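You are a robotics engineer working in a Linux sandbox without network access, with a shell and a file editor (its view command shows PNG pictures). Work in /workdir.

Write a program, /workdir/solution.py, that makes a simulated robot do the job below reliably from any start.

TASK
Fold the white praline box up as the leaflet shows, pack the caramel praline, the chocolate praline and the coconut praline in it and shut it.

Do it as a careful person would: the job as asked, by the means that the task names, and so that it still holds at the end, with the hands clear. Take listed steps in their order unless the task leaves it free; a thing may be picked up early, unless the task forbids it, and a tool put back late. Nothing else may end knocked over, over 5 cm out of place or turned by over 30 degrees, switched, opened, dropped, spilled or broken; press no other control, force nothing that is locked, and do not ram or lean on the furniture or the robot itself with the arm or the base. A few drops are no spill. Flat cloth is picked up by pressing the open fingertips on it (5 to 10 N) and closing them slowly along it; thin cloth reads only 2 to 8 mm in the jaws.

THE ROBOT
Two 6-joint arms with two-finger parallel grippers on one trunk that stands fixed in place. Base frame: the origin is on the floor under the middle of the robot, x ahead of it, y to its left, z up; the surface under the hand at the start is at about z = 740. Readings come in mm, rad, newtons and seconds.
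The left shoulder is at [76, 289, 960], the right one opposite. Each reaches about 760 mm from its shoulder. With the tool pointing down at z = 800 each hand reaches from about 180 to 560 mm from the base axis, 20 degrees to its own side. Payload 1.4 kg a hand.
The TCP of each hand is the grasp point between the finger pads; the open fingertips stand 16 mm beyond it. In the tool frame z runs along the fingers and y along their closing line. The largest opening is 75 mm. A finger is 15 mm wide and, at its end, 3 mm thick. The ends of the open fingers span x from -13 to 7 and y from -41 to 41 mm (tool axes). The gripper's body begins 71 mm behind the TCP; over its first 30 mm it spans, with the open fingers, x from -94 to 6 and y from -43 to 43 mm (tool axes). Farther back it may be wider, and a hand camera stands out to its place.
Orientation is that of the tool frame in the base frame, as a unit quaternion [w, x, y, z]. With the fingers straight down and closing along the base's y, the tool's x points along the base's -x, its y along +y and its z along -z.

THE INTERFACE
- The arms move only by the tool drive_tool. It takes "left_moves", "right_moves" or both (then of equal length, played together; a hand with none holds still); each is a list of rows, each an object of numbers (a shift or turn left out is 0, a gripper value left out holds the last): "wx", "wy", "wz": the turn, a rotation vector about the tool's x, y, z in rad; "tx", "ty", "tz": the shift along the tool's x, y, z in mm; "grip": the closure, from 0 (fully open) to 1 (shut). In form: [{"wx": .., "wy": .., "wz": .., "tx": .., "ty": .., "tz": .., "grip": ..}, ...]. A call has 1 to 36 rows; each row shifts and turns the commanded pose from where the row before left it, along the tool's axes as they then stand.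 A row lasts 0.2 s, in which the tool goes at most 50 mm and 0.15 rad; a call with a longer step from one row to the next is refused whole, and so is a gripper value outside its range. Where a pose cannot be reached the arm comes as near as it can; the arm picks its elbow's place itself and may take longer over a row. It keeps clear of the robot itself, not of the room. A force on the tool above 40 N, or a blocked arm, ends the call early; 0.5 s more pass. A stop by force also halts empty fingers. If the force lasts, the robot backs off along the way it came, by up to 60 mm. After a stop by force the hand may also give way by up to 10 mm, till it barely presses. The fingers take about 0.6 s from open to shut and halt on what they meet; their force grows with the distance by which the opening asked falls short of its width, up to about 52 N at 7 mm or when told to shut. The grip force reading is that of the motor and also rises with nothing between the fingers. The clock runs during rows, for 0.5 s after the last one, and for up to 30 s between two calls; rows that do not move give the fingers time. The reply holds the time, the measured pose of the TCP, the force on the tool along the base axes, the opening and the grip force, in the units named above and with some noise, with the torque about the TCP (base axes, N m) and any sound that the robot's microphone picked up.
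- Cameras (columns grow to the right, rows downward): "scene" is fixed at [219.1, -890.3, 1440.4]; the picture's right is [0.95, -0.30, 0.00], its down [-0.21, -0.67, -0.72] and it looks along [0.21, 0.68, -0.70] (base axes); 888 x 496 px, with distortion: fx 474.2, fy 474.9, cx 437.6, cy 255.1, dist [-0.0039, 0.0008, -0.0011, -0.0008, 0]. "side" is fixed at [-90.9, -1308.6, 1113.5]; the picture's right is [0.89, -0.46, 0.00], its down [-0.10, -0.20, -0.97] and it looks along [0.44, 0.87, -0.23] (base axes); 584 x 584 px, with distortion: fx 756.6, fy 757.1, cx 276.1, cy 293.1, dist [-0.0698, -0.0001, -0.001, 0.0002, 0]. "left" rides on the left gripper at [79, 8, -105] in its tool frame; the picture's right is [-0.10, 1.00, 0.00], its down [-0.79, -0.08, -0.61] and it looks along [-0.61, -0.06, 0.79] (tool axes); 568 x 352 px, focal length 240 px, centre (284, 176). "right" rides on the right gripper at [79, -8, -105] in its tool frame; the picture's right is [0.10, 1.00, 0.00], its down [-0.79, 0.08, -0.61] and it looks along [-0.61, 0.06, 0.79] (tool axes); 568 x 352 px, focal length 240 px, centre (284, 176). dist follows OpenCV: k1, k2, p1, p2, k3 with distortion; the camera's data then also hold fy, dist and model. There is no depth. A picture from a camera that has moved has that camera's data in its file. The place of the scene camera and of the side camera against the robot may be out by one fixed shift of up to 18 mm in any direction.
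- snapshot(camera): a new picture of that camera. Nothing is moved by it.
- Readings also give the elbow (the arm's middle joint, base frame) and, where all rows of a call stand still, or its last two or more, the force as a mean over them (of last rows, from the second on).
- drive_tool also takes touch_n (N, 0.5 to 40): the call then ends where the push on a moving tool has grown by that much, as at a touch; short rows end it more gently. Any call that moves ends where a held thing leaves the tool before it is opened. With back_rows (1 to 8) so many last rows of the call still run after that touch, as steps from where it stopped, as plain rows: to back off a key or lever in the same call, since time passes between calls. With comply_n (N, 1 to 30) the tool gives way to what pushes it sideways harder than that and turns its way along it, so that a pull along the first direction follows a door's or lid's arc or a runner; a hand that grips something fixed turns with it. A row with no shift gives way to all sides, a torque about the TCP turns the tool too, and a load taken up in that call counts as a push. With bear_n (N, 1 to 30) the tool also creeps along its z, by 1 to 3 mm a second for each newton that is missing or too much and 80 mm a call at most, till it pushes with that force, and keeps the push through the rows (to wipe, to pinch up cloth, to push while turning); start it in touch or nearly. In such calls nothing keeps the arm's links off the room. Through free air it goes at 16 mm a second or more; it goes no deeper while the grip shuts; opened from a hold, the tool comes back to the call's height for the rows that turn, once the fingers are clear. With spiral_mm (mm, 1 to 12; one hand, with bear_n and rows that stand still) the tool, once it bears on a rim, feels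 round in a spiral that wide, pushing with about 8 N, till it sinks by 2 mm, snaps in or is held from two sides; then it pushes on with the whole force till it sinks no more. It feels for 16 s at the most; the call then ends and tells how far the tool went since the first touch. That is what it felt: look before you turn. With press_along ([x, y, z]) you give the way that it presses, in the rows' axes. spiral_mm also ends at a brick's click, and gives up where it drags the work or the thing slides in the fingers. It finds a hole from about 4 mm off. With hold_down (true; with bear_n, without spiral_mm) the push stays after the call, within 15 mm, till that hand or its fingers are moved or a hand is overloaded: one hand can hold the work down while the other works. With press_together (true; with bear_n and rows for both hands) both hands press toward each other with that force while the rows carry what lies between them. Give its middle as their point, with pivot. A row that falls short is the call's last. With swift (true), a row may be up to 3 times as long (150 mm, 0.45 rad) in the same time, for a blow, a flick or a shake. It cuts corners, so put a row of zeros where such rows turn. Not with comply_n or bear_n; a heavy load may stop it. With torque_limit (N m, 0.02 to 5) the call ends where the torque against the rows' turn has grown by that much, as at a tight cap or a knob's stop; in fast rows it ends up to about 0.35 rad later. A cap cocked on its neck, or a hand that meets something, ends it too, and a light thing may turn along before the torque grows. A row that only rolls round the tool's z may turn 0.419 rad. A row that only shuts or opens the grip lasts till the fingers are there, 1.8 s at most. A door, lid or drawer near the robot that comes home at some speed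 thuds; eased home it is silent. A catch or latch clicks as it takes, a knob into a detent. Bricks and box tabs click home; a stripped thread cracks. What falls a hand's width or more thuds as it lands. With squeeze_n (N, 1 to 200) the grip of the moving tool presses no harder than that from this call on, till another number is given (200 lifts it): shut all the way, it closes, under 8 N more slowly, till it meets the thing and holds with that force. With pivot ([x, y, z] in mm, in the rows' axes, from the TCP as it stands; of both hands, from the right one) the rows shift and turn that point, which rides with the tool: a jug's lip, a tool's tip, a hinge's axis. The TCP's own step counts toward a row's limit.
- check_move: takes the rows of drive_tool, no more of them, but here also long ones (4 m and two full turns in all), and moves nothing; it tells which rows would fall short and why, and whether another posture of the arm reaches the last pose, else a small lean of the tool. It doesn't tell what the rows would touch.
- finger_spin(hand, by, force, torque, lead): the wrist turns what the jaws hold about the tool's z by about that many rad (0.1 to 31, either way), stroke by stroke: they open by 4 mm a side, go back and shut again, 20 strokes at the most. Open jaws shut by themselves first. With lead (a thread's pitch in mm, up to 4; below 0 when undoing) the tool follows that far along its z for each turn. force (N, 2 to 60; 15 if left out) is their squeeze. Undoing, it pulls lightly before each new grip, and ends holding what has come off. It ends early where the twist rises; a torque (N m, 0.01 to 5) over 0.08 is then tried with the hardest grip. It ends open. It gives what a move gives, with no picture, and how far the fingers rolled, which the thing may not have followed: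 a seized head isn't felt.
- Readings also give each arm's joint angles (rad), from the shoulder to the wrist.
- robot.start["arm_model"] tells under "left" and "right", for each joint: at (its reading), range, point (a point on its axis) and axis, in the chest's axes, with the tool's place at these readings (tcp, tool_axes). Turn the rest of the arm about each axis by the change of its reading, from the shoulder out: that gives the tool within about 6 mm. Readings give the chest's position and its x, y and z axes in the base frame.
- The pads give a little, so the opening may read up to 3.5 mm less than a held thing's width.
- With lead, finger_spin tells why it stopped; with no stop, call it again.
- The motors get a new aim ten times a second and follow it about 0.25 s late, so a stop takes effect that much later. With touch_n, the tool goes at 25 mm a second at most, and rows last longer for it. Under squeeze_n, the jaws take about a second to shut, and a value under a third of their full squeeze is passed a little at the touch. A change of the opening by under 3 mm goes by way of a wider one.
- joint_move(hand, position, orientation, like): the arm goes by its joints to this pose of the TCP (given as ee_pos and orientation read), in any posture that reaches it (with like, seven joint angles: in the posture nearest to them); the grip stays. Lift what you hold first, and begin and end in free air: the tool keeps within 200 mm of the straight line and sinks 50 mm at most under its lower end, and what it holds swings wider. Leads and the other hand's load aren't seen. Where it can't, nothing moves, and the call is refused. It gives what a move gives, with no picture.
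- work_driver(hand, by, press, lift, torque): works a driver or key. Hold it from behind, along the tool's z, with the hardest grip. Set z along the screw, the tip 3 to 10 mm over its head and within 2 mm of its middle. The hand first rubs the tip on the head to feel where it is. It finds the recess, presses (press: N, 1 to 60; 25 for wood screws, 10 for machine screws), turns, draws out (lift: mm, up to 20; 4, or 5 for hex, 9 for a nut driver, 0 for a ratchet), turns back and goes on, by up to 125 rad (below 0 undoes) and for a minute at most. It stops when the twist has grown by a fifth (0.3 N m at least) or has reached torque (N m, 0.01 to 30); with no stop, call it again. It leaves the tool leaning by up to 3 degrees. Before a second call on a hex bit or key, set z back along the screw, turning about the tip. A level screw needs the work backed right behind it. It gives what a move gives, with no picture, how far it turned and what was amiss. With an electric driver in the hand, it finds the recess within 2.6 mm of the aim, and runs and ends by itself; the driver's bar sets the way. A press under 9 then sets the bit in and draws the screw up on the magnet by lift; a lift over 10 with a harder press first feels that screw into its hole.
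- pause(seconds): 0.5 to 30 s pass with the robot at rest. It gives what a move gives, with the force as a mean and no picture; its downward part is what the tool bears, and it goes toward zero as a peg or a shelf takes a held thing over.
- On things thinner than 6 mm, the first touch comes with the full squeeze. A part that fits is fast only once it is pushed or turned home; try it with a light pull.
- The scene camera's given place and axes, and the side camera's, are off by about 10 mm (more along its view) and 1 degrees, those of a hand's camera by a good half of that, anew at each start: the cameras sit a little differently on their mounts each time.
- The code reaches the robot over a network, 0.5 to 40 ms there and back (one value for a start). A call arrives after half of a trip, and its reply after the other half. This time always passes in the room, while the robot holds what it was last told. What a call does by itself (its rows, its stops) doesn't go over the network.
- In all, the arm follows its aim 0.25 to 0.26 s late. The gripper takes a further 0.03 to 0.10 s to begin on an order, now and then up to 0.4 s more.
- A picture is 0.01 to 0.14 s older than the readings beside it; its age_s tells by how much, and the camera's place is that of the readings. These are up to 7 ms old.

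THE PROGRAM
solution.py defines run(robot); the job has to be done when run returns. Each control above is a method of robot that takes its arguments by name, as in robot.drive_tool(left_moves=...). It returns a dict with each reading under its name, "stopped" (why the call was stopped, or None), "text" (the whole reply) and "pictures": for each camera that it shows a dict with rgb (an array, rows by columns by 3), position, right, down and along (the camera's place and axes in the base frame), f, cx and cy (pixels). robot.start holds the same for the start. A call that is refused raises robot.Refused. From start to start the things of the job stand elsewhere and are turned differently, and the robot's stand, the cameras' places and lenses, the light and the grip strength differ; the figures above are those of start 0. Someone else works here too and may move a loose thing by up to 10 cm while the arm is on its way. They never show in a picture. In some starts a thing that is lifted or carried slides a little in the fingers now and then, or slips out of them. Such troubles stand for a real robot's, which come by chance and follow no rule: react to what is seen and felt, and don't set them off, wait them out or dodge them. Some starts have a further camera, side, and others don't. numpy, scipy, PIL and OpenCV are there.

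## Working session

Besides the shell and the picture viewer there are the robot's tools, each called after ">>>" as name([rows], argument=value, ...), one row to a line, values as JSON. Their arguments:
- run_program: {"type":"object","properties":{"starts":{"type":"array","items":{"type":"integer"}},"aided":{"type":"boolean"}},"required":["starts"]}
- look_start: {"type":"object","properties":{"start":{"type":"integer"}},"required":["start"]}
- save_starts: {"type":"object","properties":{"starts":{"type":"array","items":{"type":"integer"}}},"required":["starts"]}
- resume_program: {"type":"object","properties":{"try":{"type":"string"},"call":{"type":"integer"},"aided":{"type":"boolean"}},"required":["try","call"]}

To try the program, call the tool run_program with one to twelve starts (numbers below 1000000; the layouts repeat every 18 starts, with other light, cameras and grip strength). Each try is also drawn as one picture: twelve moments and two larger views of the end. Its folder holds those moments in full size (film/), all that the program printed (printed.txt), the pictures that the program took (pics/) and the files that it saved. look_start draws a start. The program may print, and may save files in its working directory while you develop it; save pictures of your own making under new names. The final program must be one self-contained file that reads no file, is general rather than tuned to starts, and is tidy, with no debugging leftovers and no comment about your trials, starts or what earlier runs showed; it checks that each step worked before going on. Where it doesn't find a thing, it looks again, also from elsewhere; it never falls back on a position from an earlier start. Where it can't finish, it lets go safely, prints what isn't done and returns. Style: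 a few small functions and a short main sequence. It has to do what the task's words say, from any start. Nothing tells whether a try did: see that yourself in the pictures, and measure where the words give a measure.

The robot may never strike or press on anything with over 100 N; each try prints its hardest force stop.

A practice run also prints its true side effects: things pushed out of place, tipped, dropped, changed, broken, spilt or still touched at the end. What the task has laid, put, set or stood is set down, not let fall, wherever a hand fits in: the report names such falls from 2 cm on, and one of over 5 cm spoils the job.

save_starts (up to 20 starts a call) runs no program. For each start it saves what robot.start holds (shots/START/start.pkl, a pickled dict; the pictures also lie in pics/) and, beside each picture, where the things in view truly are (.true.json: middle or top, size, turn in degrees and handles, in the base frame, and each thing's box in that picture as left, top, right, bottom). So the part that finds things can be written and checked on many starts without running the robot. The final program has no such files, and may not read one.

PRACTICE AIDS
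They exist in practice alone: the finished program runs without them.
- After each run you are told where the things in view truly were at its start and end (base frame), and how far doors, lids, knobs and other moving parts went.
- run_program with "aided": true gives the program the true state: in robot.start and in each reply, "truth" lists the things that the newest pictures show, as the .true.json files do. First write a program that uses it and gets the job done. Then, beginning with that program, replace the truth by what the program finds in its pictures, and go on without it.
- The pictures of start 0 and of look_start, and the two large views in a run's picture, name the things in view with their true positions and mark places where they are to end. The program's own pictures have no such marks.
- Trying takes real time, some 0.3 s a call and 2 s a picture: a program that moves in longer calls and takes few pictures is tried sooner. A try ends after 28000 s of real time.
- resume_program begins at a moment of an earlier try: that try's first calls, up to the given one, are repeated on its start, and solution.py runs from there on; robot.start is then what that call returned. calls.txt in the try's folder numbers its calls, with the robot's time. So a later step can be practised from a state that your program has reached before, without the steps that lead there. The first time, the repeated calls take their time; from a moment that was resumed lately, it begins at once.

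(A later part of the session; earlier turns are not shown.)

```bash
sed -n 1,420p /workdir/solution.py
```

```text
"""Folds the praline box, packs the three pralines and shuts it.

Units are mm, degrees and newtons. A hand's pose is that of the point between its fingertips.
"""
import re
from collections import namedtuple
from contextlib import contextmanager, suppress
from itertools import product

import cv2
import numpy as np
from numpy.linalg import inv, norm
from scipy.optimize import least_squares
from scipy.spatial import ConvexHull
from scipy.spatial.transform import Rotation

TABLE = 740.0
UP = np.array([0, 0, 1.0])
DOWN = np.diag([1.0, -1.0, -1.0])


class Failed(Exception):
    """A move, a grip or a whole step of the job did not work."""


# ---------------------------------------------------------------- geometry

def cos(degrees):
    return np.cos(np.radians(degrees))


def sin(degrees):
    return np.sin(np.radians(degrees))


def reach_out(*legs):
    """Where a chain of legs in a plane ends, each given by its length and direction."""
    return sum(length * np.array([cos(angle), sin(angle)]) for length, angle in legs)


def dot(a, b):
    return (a * b).sum(-1)


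def unit(vectors):
    return vectors / (norm(vectors, axis=-1, keepdims=True) + 1e-9)


def rotation(vector):
    return cv2.Rodrigues(np.array(vector, float))[0]


def rotvec(matrix):
    return Rotation.from_matrix(matrix).as_rotvec()


def turn(x=0, y=0, z=0):
    return rotation(np.radians([x, y, z]))


def pose(point=(0, 0, 0), axes=np.eye(3)):
    frame = np.eye(4)
    frame[:3, :3], frame[:3, 3] = axes, point
    return frame


def carry(frame, points):
    return np.asarray(points, float) @ frame[:3, :3].T + frame[:3, 3]


def apart(a, b):
    """The shift and the rotation vector from pose a to pose b, in a's axes."""
    change = inv(a) @ b
    return change[:3, 3], rotvec(change[:3, :3])


def blend(a, b, share):
    shift, twist = apart(a, b)
    return a @ pose(shift * share, rotation(twist * share))


# ---------------------------------------------------------------- arms

JOINTS = [0, 1, 3, 4, 5, 6]
FINGERTIP = pose([0, 0, 16])
SERVO = np.array([78, 78, 78, 13, 13, 13.0])             # N m/rad
FLEX = np.radians([0.05, 0.05, 0.12, 0.6, 0.6, 0.6])     # rad/(N m), not in the readings
LAG = np.array([6.5, 14, 12, 11, 19, 11]) / 1000         # rad lost to friction
PLAY = np.radians([0.15, 0, 0, 0.03, 0.14, 0.05])        # backlash behind the readings
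NO_FORCE = np.zeros(3)
HAND_CORNERS = [*product((-90, 0), (-50, 50), (-105, -165, -235)), (95, 0, -125)]

Step = namedtuple("Step", "pose gap force", defaults=[None, NO_FORCE])


class Arm:
    """One soft arm, commanded in true fingertip poses and pushing forces."""

    trunk_front = 176

    def __init__(self, robot, name):
        self.robot, self.name, self.reply, self.clicks, self.other = robot, name, robot.start, 0, None
        model = robot.start["arm_model"][name]
        chest = pose(robot.start["chest position"], np.transpose(robot.start["chest axes"]))
        self.zero, self.limits = np.array(model["at"])[JOINTS], np.array(model["range"])[JOINTS]
        self.points = carry(chest, model["point"])[JOINTS]
        self.axes = [chest[:3, :3] @ axis / norm(axis) for axis in np.array(model["axis"])[JOINTS]]
        self.tool = chest @ pose(model["tcp"], rotation(rotvec(np.transpose(model["tool_axes"])))) @ FINGERTIP
        self.base, self.offsets, self.slack = np.eye(4), np.zeros(6), np.zeros(6)
        self.command = self.chain(self.joints())[0]
        self.gap, self.asked, self.squeeze = self.opening(), self.opening(), None
        self.aim, self.force, self.lead = self.command, NO_FORCE, np.zeros(6)

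    def joints(self):
        return np.array(self.reply[self.name + "_joint angles"])[JOINTS]

    def opening(self):
        return self.reply[self.name + "_opening"]

    def chain(self, joints):
        """The hand's pose, and a point and the axis of each joint."""
        frame, points, axes = np.eye(4), [], []
        for point, axis, angle in zip(self.points, self.axes, joints - self.zero):
            points.append(carry(frame, point))
            axes.append(frame[:3, :3] @ axis)
            spin = rotation(axis * angle)
            frame = frame @ pose(point - spin @ point, spin)
        return frame @ self.tool, np.array(points), np.array(axes)

    def solve(self, goal, joints=None):
        """True joint angles for a true pose, and how far they are from their limits (below 0: no reach)."""
        goal, joints = inv(self.base) @ goal, np.array(self.zero if joints is None else joints)
        for _ in range(40):
            hand, points, axes = self.chain(joints)
            error = np.r_[(goal[:3, 3] - hand[:3, 3]) / 300, rotvec(goal[:3, :3] @ hand[:3, :3].T)]
            if abs(error).max() < 2e-4:
                joints[5] = (joints[5] + np.pi) % (2 * np.pi) - np.pi
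                low, high = self.limits.T + self.offsets
                return joints, min(*(joints - low), *(high - joints), joints[2] - 0.25)
            slope = np.hstack([np.cross(axes, hand[:3, 3] - points) / 300, axes])
            change = np.linalg.solve(slope @ slope.T + 1e-4 * np.eye(6), slope @ error)
            joints += change * min(1, 0.4 / abs(change).max())
            joints[2] = np.clip(joints[2], 0.25, 3.1)
        return joints, -1

    def reaches(self, goal, margin=0.05):
        joints, room = self.solve(goal)
        x, _, z = carry(self.chain(joints - self.offsets)[0], HAND_CORNERS).T
        return room > margin and not any((x < self.trunk_front) & (z > 835) & (z < 925))

    def sag(self, joints):
        """How far the arm's weight bends each joint beyond its reading."""
        hand, points, axes = self.chain(joints)
        centres = [*(points[1:4] + points[2:5]) / 2, points[4], carry(hand, [-37, 0, -145])]
        torque = np.zeros(6)
        for count, (centre, kg) in enumerate(zip(centres, (1.47, 0.98, 0.47, 0.4, 0.95)), 2):
            torque[:count] -= np.cross(axes[:count], centre - points[:count])[:, 2] * kg * 0.00981
        return FLEX * torque

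    def true_pose(self, joints):
        return self.base @ self.chain(joints + self.offsets + self.sag(joints))[0]

    def now(self):
        return self.true_pose(self.joints())

    def order(self, joints, force=NO_FORCE, side=0.0):
        """The pose to command so that the joints come to these true angles while the hand pushes."""
        hand, points, axes = self.chain(joints)
        torque = np.cross(axes, carry(hand, [0, side, 0]) - points) @ force / 1000
        return self.chain(joints - self.offsets - self.sag(joints) + self.lead + torque * (1 / SERVO + FLEX / 2))[0]

    def travel(self, goal, gap=None):
        """Goes through free air by the joints."""
        joints, margin = self.solve(goal)
        if margin < 0:
            raise Failed(f"the {self.name} hand cannot reach {goal[:3, 3].round()}")
        change = joints - self.offsets - self.sag(joints) - self.joints()
        self.lead, self.slack = np.clip(change, -LAG, LAG), PLAY * np.tanh(change / 0.03)
        command = self.order(joints)
        tcp = command @ inv(FINGERTIP)
        try:
            self.reply = self.robot.joint_move(
                hand=self.name, position=tcp[:3, 3].tolist(), like=np.insert(joints, 2, 0).tolist(),
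                orientation=np.roll(Rotation.from_matrix(tcp[:3, :3]).as_quat(), 1).tolist())
            self.command, self.aim, self.force = command, goal, NO_FORCE
        except self.robot.Refused:
            way = np.linspace(self.solve(self.aim, self.joints())[0], joints, 8)
            self.move([Step(self.base @ self.chain(angles)[0]) for angles in way], 200, 38)
        if gap is not None and abs(gap - self.gap) > 3:
            with suppress(Failed):
                self.move([Step(goal, gap)])
        self.settle()

    def settle(self):
        """In free air: takes the pose where friction has left the arm as the start of the next move."""
        wanted = self.solve(self.aim, self.joints())[0]
        self.aim = self.now()
        self.lead += wanted - self.solve(self.aim, wanted)[0]

    def move(self, steps, speed=120, spin=28, finger=0):
        """Follows the steps with one fingertip (finger -1 or 1) or their middle (0). A step with a gap ends a hold."""
        last = Step(self.aim @ pose([0, finger * self.gap / 2, 0]), self.gap, self.force)
        joints, plan = self.solve(self.aim, self.joints())[0], []
        for step in steps:
            jaws_move = step.gap is not None
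            step = step if jaws_move else step._replace(gap=last.gap)
            shift, twist = apart(last.pose, step.pose)
            seconds = max(norm(shift) / speed, np.degrees(norm(twist)) / spin,
                          abs(step.gap - last.gap) / (2 * speed), norm(step.force - last.force) / 20)
            for share in np.linspace(0, 1, int(seconds / 0.2 + 2))[1:]:
                gap = last.gap + (step.gap - last.gap) * share
                aim = blend(last.pose, step.pose, share) @ pose([0, -finger * gap / 2, 0])
                before, (joints, margin) = joints, self.solve(aim, joints)
                if margin < 0:
                    raise Failed(f"the {self.name} hand cannot reach {aim[:3, 3].round()}")
                plan.append((aim, joints, joints - before, gap, last.force + (step.force - last.force) * share,
                             jaws_move and not 0 < (1 - share) * abs(step.gap - last.gap) <= 3.1))
            last = step
        orders, squeeze = [], self.squeeze
        for self.aim, joints, change, self.gap, self.force, jaws_move in plan:
            self.lead, grip = np.clip(self.lead + 5 * change, -LAG, LAG), {}
            if jaws_move and abs(self.gap - self.asked) > 3.1:
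                self.asked, self.squeeze = np.clip(self.gap, 0, 75), None
                grip = {"grip": float(1 - self.asked / 75)}
            orders.append((self.order(joints, self.force, finger * self.gap / 2), grip))
        self.drive(orders, squeeze)

    def row_toward(self, command):
        """The next row on the way to a command, and whether it gets there."""
        start = self.command @ inv(FINGERTIP)
        shift, twist = apart(start, command @ inv(FINGERTIP))
        count = int(max(norm(shift) / 48, norm(twist) / 0.14)) + 1
        self.command = start @ pose(shift / count, rotation(twist / count)) @ FINGERTIP
        return dict(zip(("tx", "ty", "tz", "wx", "wy", "wz"), (np.r_[shift, twist] / count).round(7).tolist())), count == 1

    def drive(self, orders, squeeze):
        """Sends the orders. Card that only brushes out from between the fingers stops a call, but not the move."""
        while orders:
            rows, left = [], []
            while orders and len(rows) < 36:
                row, there = self.row_toward(orders[0][0])
                rows.append(row | orders[0][1])
                left.append(orders)
                orders = orders[there:]
            self.take(self.robot.drive_tool(**{self.name + "_moves": rows}, squeeze_n=squeeze or 200))
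            if self.reply["stopped"]:
                self.other.press_again(self.reply)
            stop = self.reply["stopped"] or ("out of reach" if "out of reach" in self.reply["text"] else "")
            if stop:
                if self.reply["stopped"] or not self.force.any():
                    self.command = self.chain(self.joints())[0]
                self.trunk_front += 3 * ("robot's body" in self.reply["text"])
                if "left the tool" in stop and not (self.squeeze and f"({self.name} hand)" in stop):
                    orders = left[min(int(re.search(r"\d+", stop + " 36")[0]), len(left)) - 1]
                    continue
                self.aim, self.gap, self.force, self.lead, orders = self.now(), self.opening(), NO_FORCE, np.zeros(6), []
                if "left the tool" not in stop:
                    raise Failed(f"the {self.name} arm: {stop}")
        if self.squeeze:
            self.gap = self.opening()

    def press_again(self, reply):
        """A stop of the other arm takes the push off this one too."""
        self.reply = reply
        self.command = self.chain(self.joints())[0]
        if self.force[2] < -5 and f"({self.other.name} hand): the held thing left" in reply["stopped"]:
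            self.move([Step(self.aim, None, self.force)])

    def take(self, reply):
        self.reply, self.clicks = reply, self.clicks + reply["text"].count("click")

    def shut(self, squeeze=200, finger=0):
        """Squeezes the jaws while one finger, or their middle, stays in place. Gives the width held."""
        before, self.squeeze, self.asked = self.gap, squeeze, 0
        self.drive([(self.command, {"grip": 1.0})] + [(self.command, {})] * 4, squeeze)
        self.aim = self.aim @ pose([0, finger * (before - self.gap) / 2, 0])
        return self.gap

    def wait(self, seconds):
        self.take(self.robot.pause(seconds=seconds))

    def withdraw(self, height=110, gap=None):
        """Draws the fingers back to this height over the table, leaning where the reach asks for it."""
        rise = max(TABLE + height - self.aim[2, 3], 0)
        first = pose([0, 0, min(rise, 45)]) @ self.aim
        self.move([Step(self.leaning(first), gap), Step(self.leaning(pose([0, 0, rise]) @ self.aim))])

    def let_go(self, gap=0, height=95):
        """Opens the jaws a little, or to this gap, and lifts the hand; by the joints if a straight lift is stopped."""
        try:
            self.move([Step(self.aim, np.clip(self.opening() + 14, gap, 75))])
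            self.withdraw(height)
        except Failed:
            self.travel(self.leaning(pose(max(TABLE + height - self.aim[2, 3], 30) * UP) @ self.aim, 0.15))

    def leaning(self, goal, margin=0.05, elbow=0):
        """The pose itself, or else the least lean of it toward the shoulder that is in reach with the elbow so bent."""
        out = goal[:2, 3] - self.points[0, :2]
        for lean in range(0, 50, 4):
            leant = pose(goal[:3, 3], turn(*np.array([out[1], -out[0]]) * lean / norm(out)) @ goal[:3, :3])
            joints, room = self.solve(leant)
            if room > margin and np.degrees(joints[2]) > elbow:
                return leant
        raise Failed(f"the {self.name} hand cannot reach {goal[:3, 3].round()}")

    def approach(self, goal, gap, height=110):
        """Travels to above the pose and comes down to it."""
        self.travel(self.leaning(pose([0, 0, max(TABLE + height - goal[2, 3], 20)]) @ goal))
        self.move([Step(self.leaning(goal, 0.01), gap)])
        self.settle()


# ---------------------------------------------------------------- the box

# The flat blank in the box's frame: x toward the front wall, y toward the near side.
Panel = namedtuple("Panel", "parent hinge heading width outline")
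CARD = 3.0


def whole(half):
    return half + [(x, -y) for x, y in half[::-1]]


def side_panels(side, sign):
    """The side, its ears and the lid's wing on one half of the blank."""
    panels = {
        "side": ("base", (0, 96.5), 90, 49.8, [(100, 96.5), (100, 146.3), (-96.7, 146.3), (-96.7, 96.5)]),
        "front ear": (side + " side", (100, 96.5), 0, 60,
                      [(100, 99.5), (160.4, 99.5), (160.4, 134), (141, 144.4), (100, 144.4)]),
        "back ear": (side + " side", (-96.7, 96.5), 180, 57,
                     [(-96.7, 144.4), (-133.4, 144.4), (-153.3, 134.4), (-153.3, 99.5), (-96.7, 99.5)]),
        "wing": ("lid", (-255, 91.8), 90, 42, [(-155, 91.8), (-160.5, 103.5), (-171, 115), (-184.5, 125),
                                               (-200.6, 133.8), (-319.3, 133.8), (-334.8, 91.8)])}
    return {f"{side} {name}": Panel(parent, (x, sign * y), sign * heading, width, (np.array(outline) * [1, sign])[::sign])
            for name, (parent, (x, y), heading, width, outline) in panels.items()}


PANELS = {
    "base": Panel(None, (0, 0), 0, 0, whole([(-100, -96.5), (103.2, -96.5)])),
    "front wall": Panel("base", (103.2, 0), 0, 50.2, whole([(103.2, -98), (153.4, -98)])),
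    "wall top": Panel("front wall", (153.4, 0), 0, 6.6, whole([(153.4, -93.5), (160, -93.3)])),
    "inner wall": Panel("wall top", (160, 0), 0, 47, whole(
        [(160, -93.3), (207, -90), (207, -70), (209.5, -68), (209.5, -37), (207, -35)])),
    "back wall": Panel("base", (-100, 0), 180, 50, whole([(-150, -97.5), (-100, -97.5)])),
    "lid": Panel("back wall", (-150, 0), 180, 192.5, whole([(-342.5, -91.8), (-150, -91.8)])),
    "tuck flap": Panel("lid", (-342.5, 0), 180, 41, whole([(-383.4, -75.7), (-342.5, -87)])),
    **side_panels("near", 1), **side_panels("far", -1)}
CREASES = {name: pose([*panel.hinge, CARD / 2], turn(z=panel.heading)) for name, panel in PANELS.items() if panel.parent}
LIMITS = {name: (-42, 115) if name.endswith(" ear") else (0, 102 if "wing" in name else 97) for name in CREASES}
BOUNDS = {name: ConvexHull(panel.outline).equations for name, panel in PANELS.items()}


def rim_points():
    """Points along the panels' outlines and the slots: their panel, place, direction and kind of edge."""
    lines = [("base", np.array([x, y - half, CARD / 2]), np.array([x, y + half, CARD / 2]), "slot")
             for x, half in ((94.2, 18.5), (98.7, -18.5)) for y in (-53, 53)]
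    for name, panel in PANELS.items():
        corners = np.c_[panel.outline, np.full(len(panel.outline), CARD / 2)]
        creases = [inv(crease) for other, crease in CREASES.items() if name in (other, PANELS[other].parent)]
        lines += [(name, a, b, "cut" if all(abs(carry(crease, (a + b) / 2)[0]) > 1 for crease in creases) else "crease")
                  for a, b in zip(corners, np.roll(corners, -1, 0))]
    lines += [(name, b, a, "behind cut") for name, a, b, _ in lines if name.endswith(" ear") and abs(a + b)[1] > 270]
    rim = [(name, point, unit(b - a), kind) for name, a, b, kind in lines
           for point in np.linspace(a + 3 * unit(b - a), b - 3 * unit(b - a), round(norm(b - a) / 4 - 1))]
    return [np.array(column) for column in zip(*rim)]


RIM_PANEL, RIM_PLACE, RIM_WAY, RIM_KIND = rim_points()
RIM_INDEX = np.array([list(PANELS).index(name) for name in RIM_PANEL])
SLOT, CUT, BEHIND_CUT = (RIM_KIND == kind for kind in ("slot", "cut", "behind cut"))
WHOLE_RIM, FRONT_EARS = np.ones(len(RIM_INDEX), bool), np.char.endswith(RIM_PANEL, "front ear")


def hanging_from(names):
    """Marks the rim points that move with these creases."""
    moved = set(names)
    for name, panel in PANELS.items():
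        if panel.parent in moved:
            moved.add(name)
    return np.isin(RIM_PANEL, list(moved))


class Box(dict):
    """Where the box lies (x, y, heading) and the angle of each crease."""

    def frames(self):
        """For each panel, the pose that takes the flat blank's coordinates to the room."""
        frames = {"base": pose([self["x"], self["y"], TABLE + self.get("lift", 0)], turn(z=self["heading"]))}
        for name, crease in CREASES.items():
            frames[name] = frames[PANELS[name].parent] @ crease @ pose(axes=turn(y=-self[name])) @ inv(crease)
        return frames

    def frame(self, name="base"):
        return self.frames()[name]

    def hinge(self, name):
        """A crease in the room: x across it and outward, z up from the panel that carries it."""
        return self.frame(PANELS[name].parent) @ CREASES[name]

    def rim(self, eye):
        """The rim points as an eye sees them, the rim's direction, and the way across it from white to dark."""
        frames = np.array(list(self.frames().values()))[RIM_INDEX]
        points = np.einsum("nij,nj->ni", frames[:, :3, :3], RIM_PLACE) + frames[:, :3, 3]
        ways, normals = np.einsum("nij,nj->ni", frames[:, :3, :3], RIM_WAY), frames[:, :3, 2]
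        faces = np.sign(dot(normals, eye - points)) * np.where(BEHIND_CUT, -CARD / 2, CARD / 2)
        return points + faces[:, None] * normals, ways, np.cross(ways, normals)

    def depth(self, eye, points):
        """How far from the eye the rays to these points meet the card."""
        rays, nearest = unit(points - eye), np.full(len(points), np.inf)
        for name, frame in self.frames().items():
            origin, local = carry(inv(frame), eye), rays @ frame[:3, :3]
            far = (CARD / 2 - origin[2]) / (local[:, 2] + 1e-12)
            inside = (np.c_[origin[:2] + far[:, None] * local[:, :2], np.ones(len(far))] @ BOUNDS[name].T).max(1) < 1
            nearest = np.where(inside & (far > 0), np.minimum(far, nearest), nearest)
        return nearest


# ---------------------------------------------------------------- seeing
```

>>> run_program(starts=[400,409,410,411])

```text
start 400: the program ran to its end; ended at 1398 s after 835 calls; force stops 4, the hardest at 40 N; side effects: none; picture: runs/088_start400/film.png
truly, at the start (base frame, mm): white praline box middle [483.0, -75.0, 741.0], turned 168.0 degrees; caramel praline middle [742.0, 231.0, 758.0], turned -86.0 degrees; white praline box inside top [483.0, -76.0, 743.0], turned 168.0 degrees; chocolate praline middle [662.0, 226.0, 758.0], turned -46.0 degrees; coconut praline middle [582.0, 221.0, 758.0], turned -6.0 degrees; white praline box right side middle [364.0, -49.0, 741.0], turned to 0.0 degrees (shut 90.0, open 0.0); white praline box right back ear middle [338.0, -172.0, 741.0], turned to 0.0 degrees (shut 90.0, open 0.0); white praline box back wall middle [456.0, -199.0, 741.0], turned to -0.0 degrees (shut 90.0, open 0.0); white praline box right front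 ear middle [392.0, 76.0, 741.0], turned to -0.0 degrees (shut 90.0, open 0.0); white praline box right lid wing middle [321.0, -297.0, 741.0], turned to 0.0 degrees (shut 90.0, open 0.0); white praline box front wall middle [510.0, 49.0, 741.0], turned to -0.0 degrees (shut 90.0, open 0.0); white praline box lid middle [431.0, -317.0, 741.0], turned to -0.0 degrees (shut 90.0, open 0.0); white praline box wall top middle [516.0, 77.0, 741.0], turned to -0.0 degrees (shut 90.0, open 0.0); white praline box left side middle [602.0, -101.0, 741.0], turned to 0.0 degrees (shut 90.0, open 0.0); white praline box inner wall middle [522.0, 104.0, 741.0], turned to 0.0 degrees (shut 90.0, open 0.0); white praline box left back ear middle [575.0, -224.0, 741.0], turned to 0.0 degrees (shut 90.0, open 0.0)
truly, at the end (base frame, mm): white praline box middle [390.0, -114.0, 741.0], turned -179.0 degrees; caramel praline middle [349.0, -146.0, 751.0], turned -135.0 degrees; white praline box inside top [390.0, -116.0, 743.0], turned -179.0 degrees; chocolate praline middle [423.0, -73.0, 751.0], turned -84.0 degrees; coconut praline middle [351.0, -68.0, 751.0], turned -35.0 degrees; white praline box right back ear middle [323.0, -213.0, 766.0], turned to 89.5 degrees (shut 90.0, open 0.0); white praline box back wall middle [392.0, -217.0, 767.0], turned to 87.6 degrees (shut 90.0, open 0.0); white praline box left back ear middle [460.0, -212.0, 767.0], turned to 89.5 degrees (shut 90.0, open 0.0); white praline box lid middle [390.0, -121.0, 788.0], turned to 94.4 degrees (shut 90.0, open 0.0); white praline box right lid wing middle [299.0, -120.0, 768.0], turned to 91.5 degrees (shut 90.0, open 0.0); white praline box right side middle [294.0, -115.0, 767.0], turned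 to 90.3 degrees (shut 90.0, open 0.0); white praline box wall top middle [389.0, -16.0, 792.0], turned to 88.8 degrees (shut 90.0, open 0.0); white praline box right front ear middle [322.0, -17.0, 766.0], turned to 89.6 degrees (shut 90.0, open 0.0); white praline box front wall middle [389.0, -12.0, 767.0], turned to 89.4 degrees (shut 90.0, open 0.0); white praline box inner wall middle [389.0, -19.0, 767.0], turned to 90.5 degrees (shut 90.0, open 0.0); white praline box lid flap middle [389.0, -24.0, 764.0], turned to 85.3 degrees (shut 90.0, open 0.0)
truly, parts that move: white praline box right side turns from 90 (shut) to 0 (open) degrees: 0 at the start, 0 to 131.3 on the way, 90.3 at the end; white praline box right back ear turns from 90 (shut) to 0 (open) degrees: 0 at the start, -0.2 to 150 on the way, 89.5 at the end; white praline box back wall turns from 90 (shut) to 0 (open) degrees: -0 at the start, -3.2 to 90.5 on the way, 87.6 at the end; white praline box right front ear turns from 90 (shut) to 0 (open) degrees: -0 at the start, -1.3 to 149.1 on the way, 89.6 at the end; white praline box right lid wing turns from 90 (shut) to 0 (open) degrees: 0 at the start, 0 to 156 on the way, 91.5 at the end; white praline box front wall turns from 90 (shut) to 0 (open) degrees: -0 at the start, -0.6 to 92.5 on the way, 89.4 at the end; white praline box lid turns from 90 (shut) to 0 (open) degrees: -0 at the start, -2.4 to 94.4 on the way, 94.4 at the end; white praline box wall top turns from 90 (shut) to 0 (open) degrees: -0 at the start, -0.8 to 92 on the way, 88.8 at the end
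Trying again: the right arm: stopped in row 15 (right hand): the force on the tool passed its limit at 40 N (the readings are from after the stop); the commanded pose is now the measured one
Trying again: the right arm: stopped in row 15 (right hand): the force on the tool passed its limit at 40 N (the readings are from after the stop); the commanded pose is now the measured one
Trying again: the right arm: stopped in row 25 (right hand): the force on the tool passed its limit at 40 N (the readings are from after the stop); the commanded pose is now the measured one
Trying again: the left arm: stopped in row 7 (left hand): the force on the tool passed its limit at 40 N (the readings are from after the stop); the commanded pose is now the measured one
The box is folded, packed and shut.

start 409: the program ran to its end; ended at 1167 s after 683 calls; force stops 1, the hardest at 40 N; side effects: none; picture: runs/088_start409/film.png
truly, at the start (base frame, mm): white praline box middle [404.0, -51.0, 741.0], turned 179.0 degrees; caramel praline middle [478.0, 294.0, 758.0], turned -86.0 degrees; white praline box inside top [404.0, -53.0, 743.0], turned 179.0 degrees; chocolate praline middle [398.0, 288.0, 758.0], turned -46.0 degrees; coconut praline middle [318.0, 283.0, 758.0], turned -6.0 degrees; praline board middle [398.0, 288.0, 745.0], turned 94.0 degrees; white praline box right side middle [283.0, -50.0, 741.0], turned to 0.0 degrees (shut 90.0, open 0.0); white praline box right front ear middle [284.0, 78.0, 741.0], turned to -0.0 degrees (shut 90.0, open 0.0); white praline box front wall middle [405.0, 76.0, 741.0], turned to -0.0 degrees (shut 90.0, open 0.0); white praline box right back ear middle [281.0, -176.0, 741.0], turned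 to 0.0 degrees (shut 90.0, open 0.0); white praline box wall top middle [406.0, 104.0, 741.0], turned to -0.0 degrees (shut 90.0, open 0.0); white praline box inner wall middle [406.0, 132.0, 741.0], turned to 0.0 degrees (shut 90.0, open 0.0); white praline box back wall middle [403.0, -178.0, 741.0], turned to -0.0 degrees (shut 90.0, open 0.0); white praline box left side middle [526.0, -52.0, 741.0], turned to 0.0 degrees (shut 90.0, open 0.0); white praline box left front ear middle [527.0, 75.0, 741.0], turned to -0.0 degrees (shut 90.0, open 0.0); red napkin middle [651.0, 409.0, 753.0], its own corners [[719.0, 393.0, 741.0], [726.0, 474.0, 751.0], [550.0, 389.0, 741.0], [658.0, 310.0, 742.0]], 35% lying open
truly, at the end (base frame, mm): white praline box middle [385.0, -122.0, 741.0], turned -180.0 degrees; caramel praline middle [347.0, -158.0, 751.0], turned -143.0 degrees; white praline box inside top [385.0, -123.0, 743.0], turned -180.0 degrees; chocolate praline middle [419.0, -84.0, 751.0], turned -92.0 degrees; coconut praline middle [348.0, -80.0, 751.0], turned -41.0 degrees; praline board middle [398.0, 287.0, 745.0], turned 93.0 degrees; white praline box right back ear middle [317.0, -220.0, 767.0], turned to 89.4 degrees (shut 90.0, open 0.0); white praline box back wall middle [386.0, -224.0, 767.0], turned to 87.6 degrees (shut 90.0, open 0.0); white praline box left back ear middle [454.0, -220.0, 767.0], turned to 89.4 degrees (shut 90.0, open 0.0); white praline box lid middle [385.0, -129.0, 788.0], turned to 94.4 degrees (shut 90.0, open 0.0); white praline box right lid wing middle [293.0, -126.0, 768.0], turned to 90.8 degrees (shut 90.0, open 0.0); white praline box right side middle [289.0, -122.0, 767.0], turned to 89.8 degrees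 (shut 90.0, open 0.0); red napkin middle [651.0, 409.0, 753.0], its own corners [[719.0, 393.0, 741.0], [726.0, 474.0, 751.0], [550.0, 389.0, 741.0], [658.0, 310.0, 742.0]], 35% lying open; white praline box wall top middle [385.0, -23.0, 792.0], turned to 89.9 degrees (shut 90.0, open 0.0); white praline box front wall middle [385.0, -20.0, 767.0], turned to 89.4 degrees (shut 90.0, open 0.0); white praline box left lid wing middle [475.0, -126.0, 768.0], turned to 95.4 degrees (shut 90.0, open 0.0)
truly, parts that move: white praline box right side turns from 90 (shut) to 0 (open) degrees: 0 at the start, 0 to 136.9 on the way, 89.8 at the end; white praline box right front ear turns from 90 (shut) to 0 (open) degrees: -0 at the start, -3.4 to 149.9 on the way, 89.6 at the end; white praline box front wall turns from 90 (shut) to 0 (open) degrees: -0 at the start, -0.9 to 90.9 on the way, 89.4 at the end; white praline box right back ear turns from 90 (shut) to 0 (open) degrees: 0 at the start, -3.6 to 150.1 on the way, 89.4 at the end; white praline box wall top turns from 90 (shut) to 0 (open) degrees: -0 at the start, -1 to 93 on the way, 89.9 at the end; white praline box inner wall turns from 90 (shut) to 0 (open) degrees: 0 at the start, -0.1 to 133.9 on the way, 89.6 at the end; white praline box back wall turns from 90 (shut) to 0 (open) degrees: -0 at the start, -3.9 to 90.5 on the way, 87.6 at the end; white praline box left side turns from 90 (shut) to 0 (open) degrees: 0 at the start, 0 to 138.6 on the way, 89.6 at the end
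Trying again: the right arm: stopped in row 3 (right hand): the force on the tool passed its limit at 40 N (the readings are from after the stop); the commanded pose is now the measured one
The box is folded, packed and shut.

start 410: the program ran to its end; ended at 1493 s after 882 calls; force stops 2, the hardest at 40 N; side effects: none; picture: runs/088_start410/film.png
truly, at the start (base frame, mm): white praline box middle [473.0, -218.0, 741.0], turned 176.0 degrees; caramel praline middle [485.0, 287.0, 758.0], turned -2.0 degrees; white praline box inside top [473.0, -220.0, 743.0], turned 176.0 degrees; chocolate praline middle [482.0, 208.0, 758.0], turned 38.0 degrees; coconut praline middle [480.0, 128.0, 758.0], turned 78.0 degrees; white praline box right side middle [352.0, -210.0, 741.0], turned to 0.0 degrees (shut 90.0, open 0.0); white praline box right front ear middle [360.0, -83.0, 741.0], turned to -0.0 degrees (shut 90.0, open 0.0); praline board middle [482.0, 208.0, 745.0], turned 178.0 degrees; white praline box right back ear middle [344.0, -336.0, 741.0], turned to 0.0 degrees (shut 90.0, open 0.0); white praline box front wall middle [481.0, -91.0, 741.0], turned to -0.0 degrees (shut 90.0, open 0.0); white praline box wall top middle [483.0, -63.0, 741.0], turned to -0.0 degrees (shut 90.0, open 0.0); white praline box inner wall middle [485.0, -35.0, 741.0], turned to 0.0 degrees (shut 90.0, open 0.0); white praline box back wall middle [465.0, -345.0, 741.0], turned to -0.0 degrees (shut 90.0, open 0.0); white praline box left side middle [595.0, -226.0, 741.0], turned to 0.0 degrees (shut 90.0, open 0.0); white praline box left front ear middle [603.0, -98.0, 741.0], turned to -0.0 degrees (shut 90.0, open 0.0); white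 praline box right lid wing middle [346.0, -462.0, 741.0], turned to 0.0 degrees (shut 90.0, open 0.0)
truly, at the end (base frame, mm): white praline box middle [410.0, -170.0, 741.0], turned 178.0 degrees; caramel praline middle [372.0, -203.0, 751.0], turned -104.0 degrees; white praline box inside top [410.0, -171.0, 743.0], turned 178.0 degrees; chocolate praline middle [440.0, -131.0, 751.0], turned 31.0 degrees; coconut praline middle [370.0, -125.0, 751.0], turned 61.0 degrees; white praline box lid flap middle [402.0, -478.0, 886.0], turned to 53.1 degrees (shut 90.0, open 0.0); white praline box right lid wing middle [312.0, -388.0, 828.0], turned to 89.6 degrees (shut 90.0, open 0.0); white praline box lid middle [404.0, -399.0, 810.0], turned to 20.2 degrees (shut 90.0, open 0.0); white praline box left lid wing middle [495.0, -393.0, 828.0], turned to 91.6 degrees (shut 90.0, open 0.0); white praline box right back ear middle [339.0, -268.0, 766.0], turned to 86.7 degrees (shut 90.0, open 0.0); white praline box back wall middle [406.0, -295.0, 748.0], turned to 14.8 degrees (shut 90.0, open 0.0); praline board middle [482.0, 207.0, 745.0], turned 178.0 degrees; white praline box left back ear middle [476.0, -273.0, 767.0], turned to 83.9 degrees (shut 90.0, open 0.0); white praline box right side middle [313.0, -167.0, 767.0], turned to 90.0 degrees (shut 90.0, open 0.0); white praline box left side middle [507.0, -172.0, 767.0], turned to 88.7 degrees (shut 90.0, open 0.0); white praline box wall top middle [412.0, -71.0, 792.0], turned to 82.5 degrees (shut 90.0, open 0.0)
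truly, parts that move: white praline box right side turns from 90 (shut) to 0 (open) degrees: 0 at the start, 0 to 138.3 on the way, 90 at the end; white praline box right front ear turns from 90 (shut) to 0 (open) degrees: -0 at the start, -5.7 to 149.9 on the way, 89.6 at the end; white praline box right back ear turns from 90 (shut) to 0 (open) degrees: 0 at the start, -5.9 to 149.9 on the way, 86.7 at the end; white praline box front wall turns from 90 (shut) to 0 (open) degrees: -0 at the start, -0.7 to 91 on the way, 89.5 at the end; white praline box wall top turns from 90 (shut) to 0 (open) degrees: -0 at the start, -0.7 to 91.9 on the way, 82.5 at the end; white praline box inner wall turns from 90 (shut) to 0 (open) degrees: 0 at the start, -0.1 to 132.9 on the way, 96.6 at the end; white praline box back wall turns from 90 (shut) to 0 (open) degrees: -0 at the start, -3.3 to 44 on the way, 14.8 at the end; white praline box left side turns from 90 (shut) to 0 (open) degrees: 0 at the start, 0 to 136.5 on the way, 88.7 at the end
Trying again: the right arm: stopped in row 4 (right hand): the force on the tool passed its limit at 40 N (the readings are from after the stop); the commanded pose is now the measured one
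Trying again: the left arm: stopped in row 2 (left hand): the arm was blocked (hand on something outside); the commanded pose is now the measured one
Trying again: the left arm: stopped in row 4 (right hand): the force on the tool passed its limit at 40 N (the readings are from after the stop); the commanded pose is now the measured one
Stopped: the lid does not stay shut. Not done: shut the lid.

start 411: the program ran to its end; ended at 1677 s after 966 calls; force stops 7, the hardest at 40 N; side effects: none; picture: runs/088_start411/film.png
truly, at the start (base frame, mm): white praline box middle [421.0, -200.0, 741.0], turned 170.0 degrees; caramel praline middle [366.0, 266.0, 758.0], turned -31.0 degrees; white praline box inside top [421.0, -202.0, 743.0], turned 170.0 degrees; chocolate praline middle [325.0, 197.0, 758.0], turned 9.0 degrees; coconut praline middle [283.0, 129.0, 758.0], turned 49.0 degrees; praline board middle [325.0, 197.0, 745.0], turned 149.0 degrees; white praline box right side middle [302.0, -179.0, 741.0], turned to 0.0 degrees (shut 90.0, open 0.0); white praline box right front ear middle [324.0, -53.0, 741.0], turned to -0.0 degrees (shut 90.0, open 0.0); white praline box inner wall middle [454.0, -20.0, 741.0], turned to 0.0 degrees (shut 90.0, open 0.0); white praline box right back ear middle [280.0, -303.0, 741.0], turned to 0.0 degrees (shut 90.0, open 0.0); white praline box front wall middle [444.0, -75.0, 741.0], turned to -0.0 degrees (shut 90.0, open 0.0); white praline box wall top middle [449.0, -47.0, 741.0], turned to -0.0 degrees (shut 90.0, open 0.0); red napkin middle [601.0, 310.0, 753.0], its own corners [[669.0, 294.0, 741.0], [676.0, 374.0, 751.0], [500.0, 289.0, 741.0], [608.0, 211.0, 742.0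]], 35% lying open; white praline box back wall middle [399.0, -325.0, 741.0], turned to -0.0 degrees (shut 90.0, open 0.0); white praline box left side middle [541.0, -222.0, 741.0], turned to 0.0 degrees (shut 90.0, open 0.0); white praline box left front ear middle [564.0, -96.0, 741.0], turned to -0.0 degrees (shut 90.0, open 0.0)
truly, at the end (base frame, mm): white praline box middle [399.0, -123.0, 741.0], turned -179.0 degrees; caramel praline middle [363.0, -161.0, 751.0], turned -83.0 degrees; white praline box inside top [399.0, -124.0, 743.0], turned -179.0 degrees; chocolate praline middle [431.0, -87.0, 751.0], turned -64.0 degrees; coconut praline middle [364.0, -82.0, 751.0], turned 50.0 degrees; praline board middle [325.0, 197.0, 745.0], turned 149.0 degrees; white praline box right back ear middle [332.0, -222.0, 766.0], turned to 89.5 degrees (shut 90.0, open 0.0); white praline box back wall middle [401.0, -225.0, 767.0], turned to 87.6 degrees (shut 90.0, open 0.0); white praline box left back ear middle [469.0, -220.0, 767.0], turned to 89.4 degrees (shut 90.0, open 0.0); red napkin middle [601.0, 310.0, 753.0], its own corners [[669.0, 294.0, 741.0], [676.0, 374.0, 751.0], [500.0, 289.0, 741.0], [608.0, 211.0, 742.0]], 35% lying open; white praline box lid middle [399.0, -130.0, 788.0], turned to 94.3 degrees (shut 90.0, open 0.0); white praline box right lid wing middle [309.0, -128.0, 768.0], turned to 94.0 degrees (shut 90.0, open 0.0); white praline box right side middle [303.0, -124.0, 767.0], turned to 90.0 degrees (shut 90.0, open 0.0); white praline box wall top middle [397.0, -24.0, 791.0], turned to 91.2 degrees (shut 90.0, open 0.0); white praline box right front ear middle [330.0, -25.0, 767.0], turned to 89.6 degrees (shut 90.0,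 open 0.0); white praline box front wall middle [397.0, -21.0, 767.0], turned to 89.4 degrees (shut 90.0, open 0.0)
truly, parts that move: white praline box right side turns from 90 (shut) to 0 (open) degrees: 0 at the start, 0 to 137.4 on the way, 90 at the end; white praline box right front ear turns from 90 (shut) to 0 (open) degrees: -0 at the start, -4.2 to 149.4 on the way, 89.6 at the end; white praline box inner wall turns from 90 (shut) to 0 (open) degrees: 0 at the start, -0.1 to 133.7 on the way, 88.2 at the end; white praline box right back ear turns from 90 (shut) to 0 (open) degrees: 0 at the start, -4.4 to 150.1 on the way, 89.5 at the end; white praline box front wall turns from 90 (shut) to 0 (open) degrees: -0 at the start, -1.8 to 92 on the way, 89.4 at the end; white praline box wall top turns from 90 (shut) to 0 (open) degrees: -0 at the start, -2 to 94.9 on the way, 91.2 at the end; white praline box back wall turns from 90 (shut) to 0 (open) degrees: -0 at the start, -3 to 90.5 on the way, 87.6 at the end; white praline box left side turns from 90 (shut) to 0 (open) degrees: 0 at the start, 0 to 135.5 on the way, 89.6 at the end
Trying again: the right arm: stopped in row 1 (right hand): the force on the tool passed its limit at 40 N (the readings are from after the stop); the commanded pose is now the measured one
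Trying again: the right arm: stopped in row 11 (right hand): the force on the tool passed its limit at 40 N (the readings are from after the stop); the commanded pose is now the measured one
Trying again: the right arm: stopped in row 2 (right hand): the force on the tool passed its limit at 40 N (the readings are from after the stop); the commanded pose is now the measured one
Trying again: the right arm: stopped in row 4 (right hand): the force on the tool passed its limit at 40 N (the readings are from after the stop); the commanded pose is now the measured one
Trying again: the left arm: stopped in row 8 (right hand): the force on the tool passed its limit at 40 N (the readings are from after the stop); the commanded pose is now the measured one
Trying again: the left arm: stopped in row 7 (right hand): the force on the tool passed its limit at 40 N (the readings are from after the stop); the commanded pose is now the measured one
Trying again: the left arm: out of reach
Trying again: the right arm: stopped in row 10 (right hand): the force on the tool passed its limit at 40 N (the readings are from after the stop); the commanded pose is now the measured one
The box is folded, packed and shut.
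```

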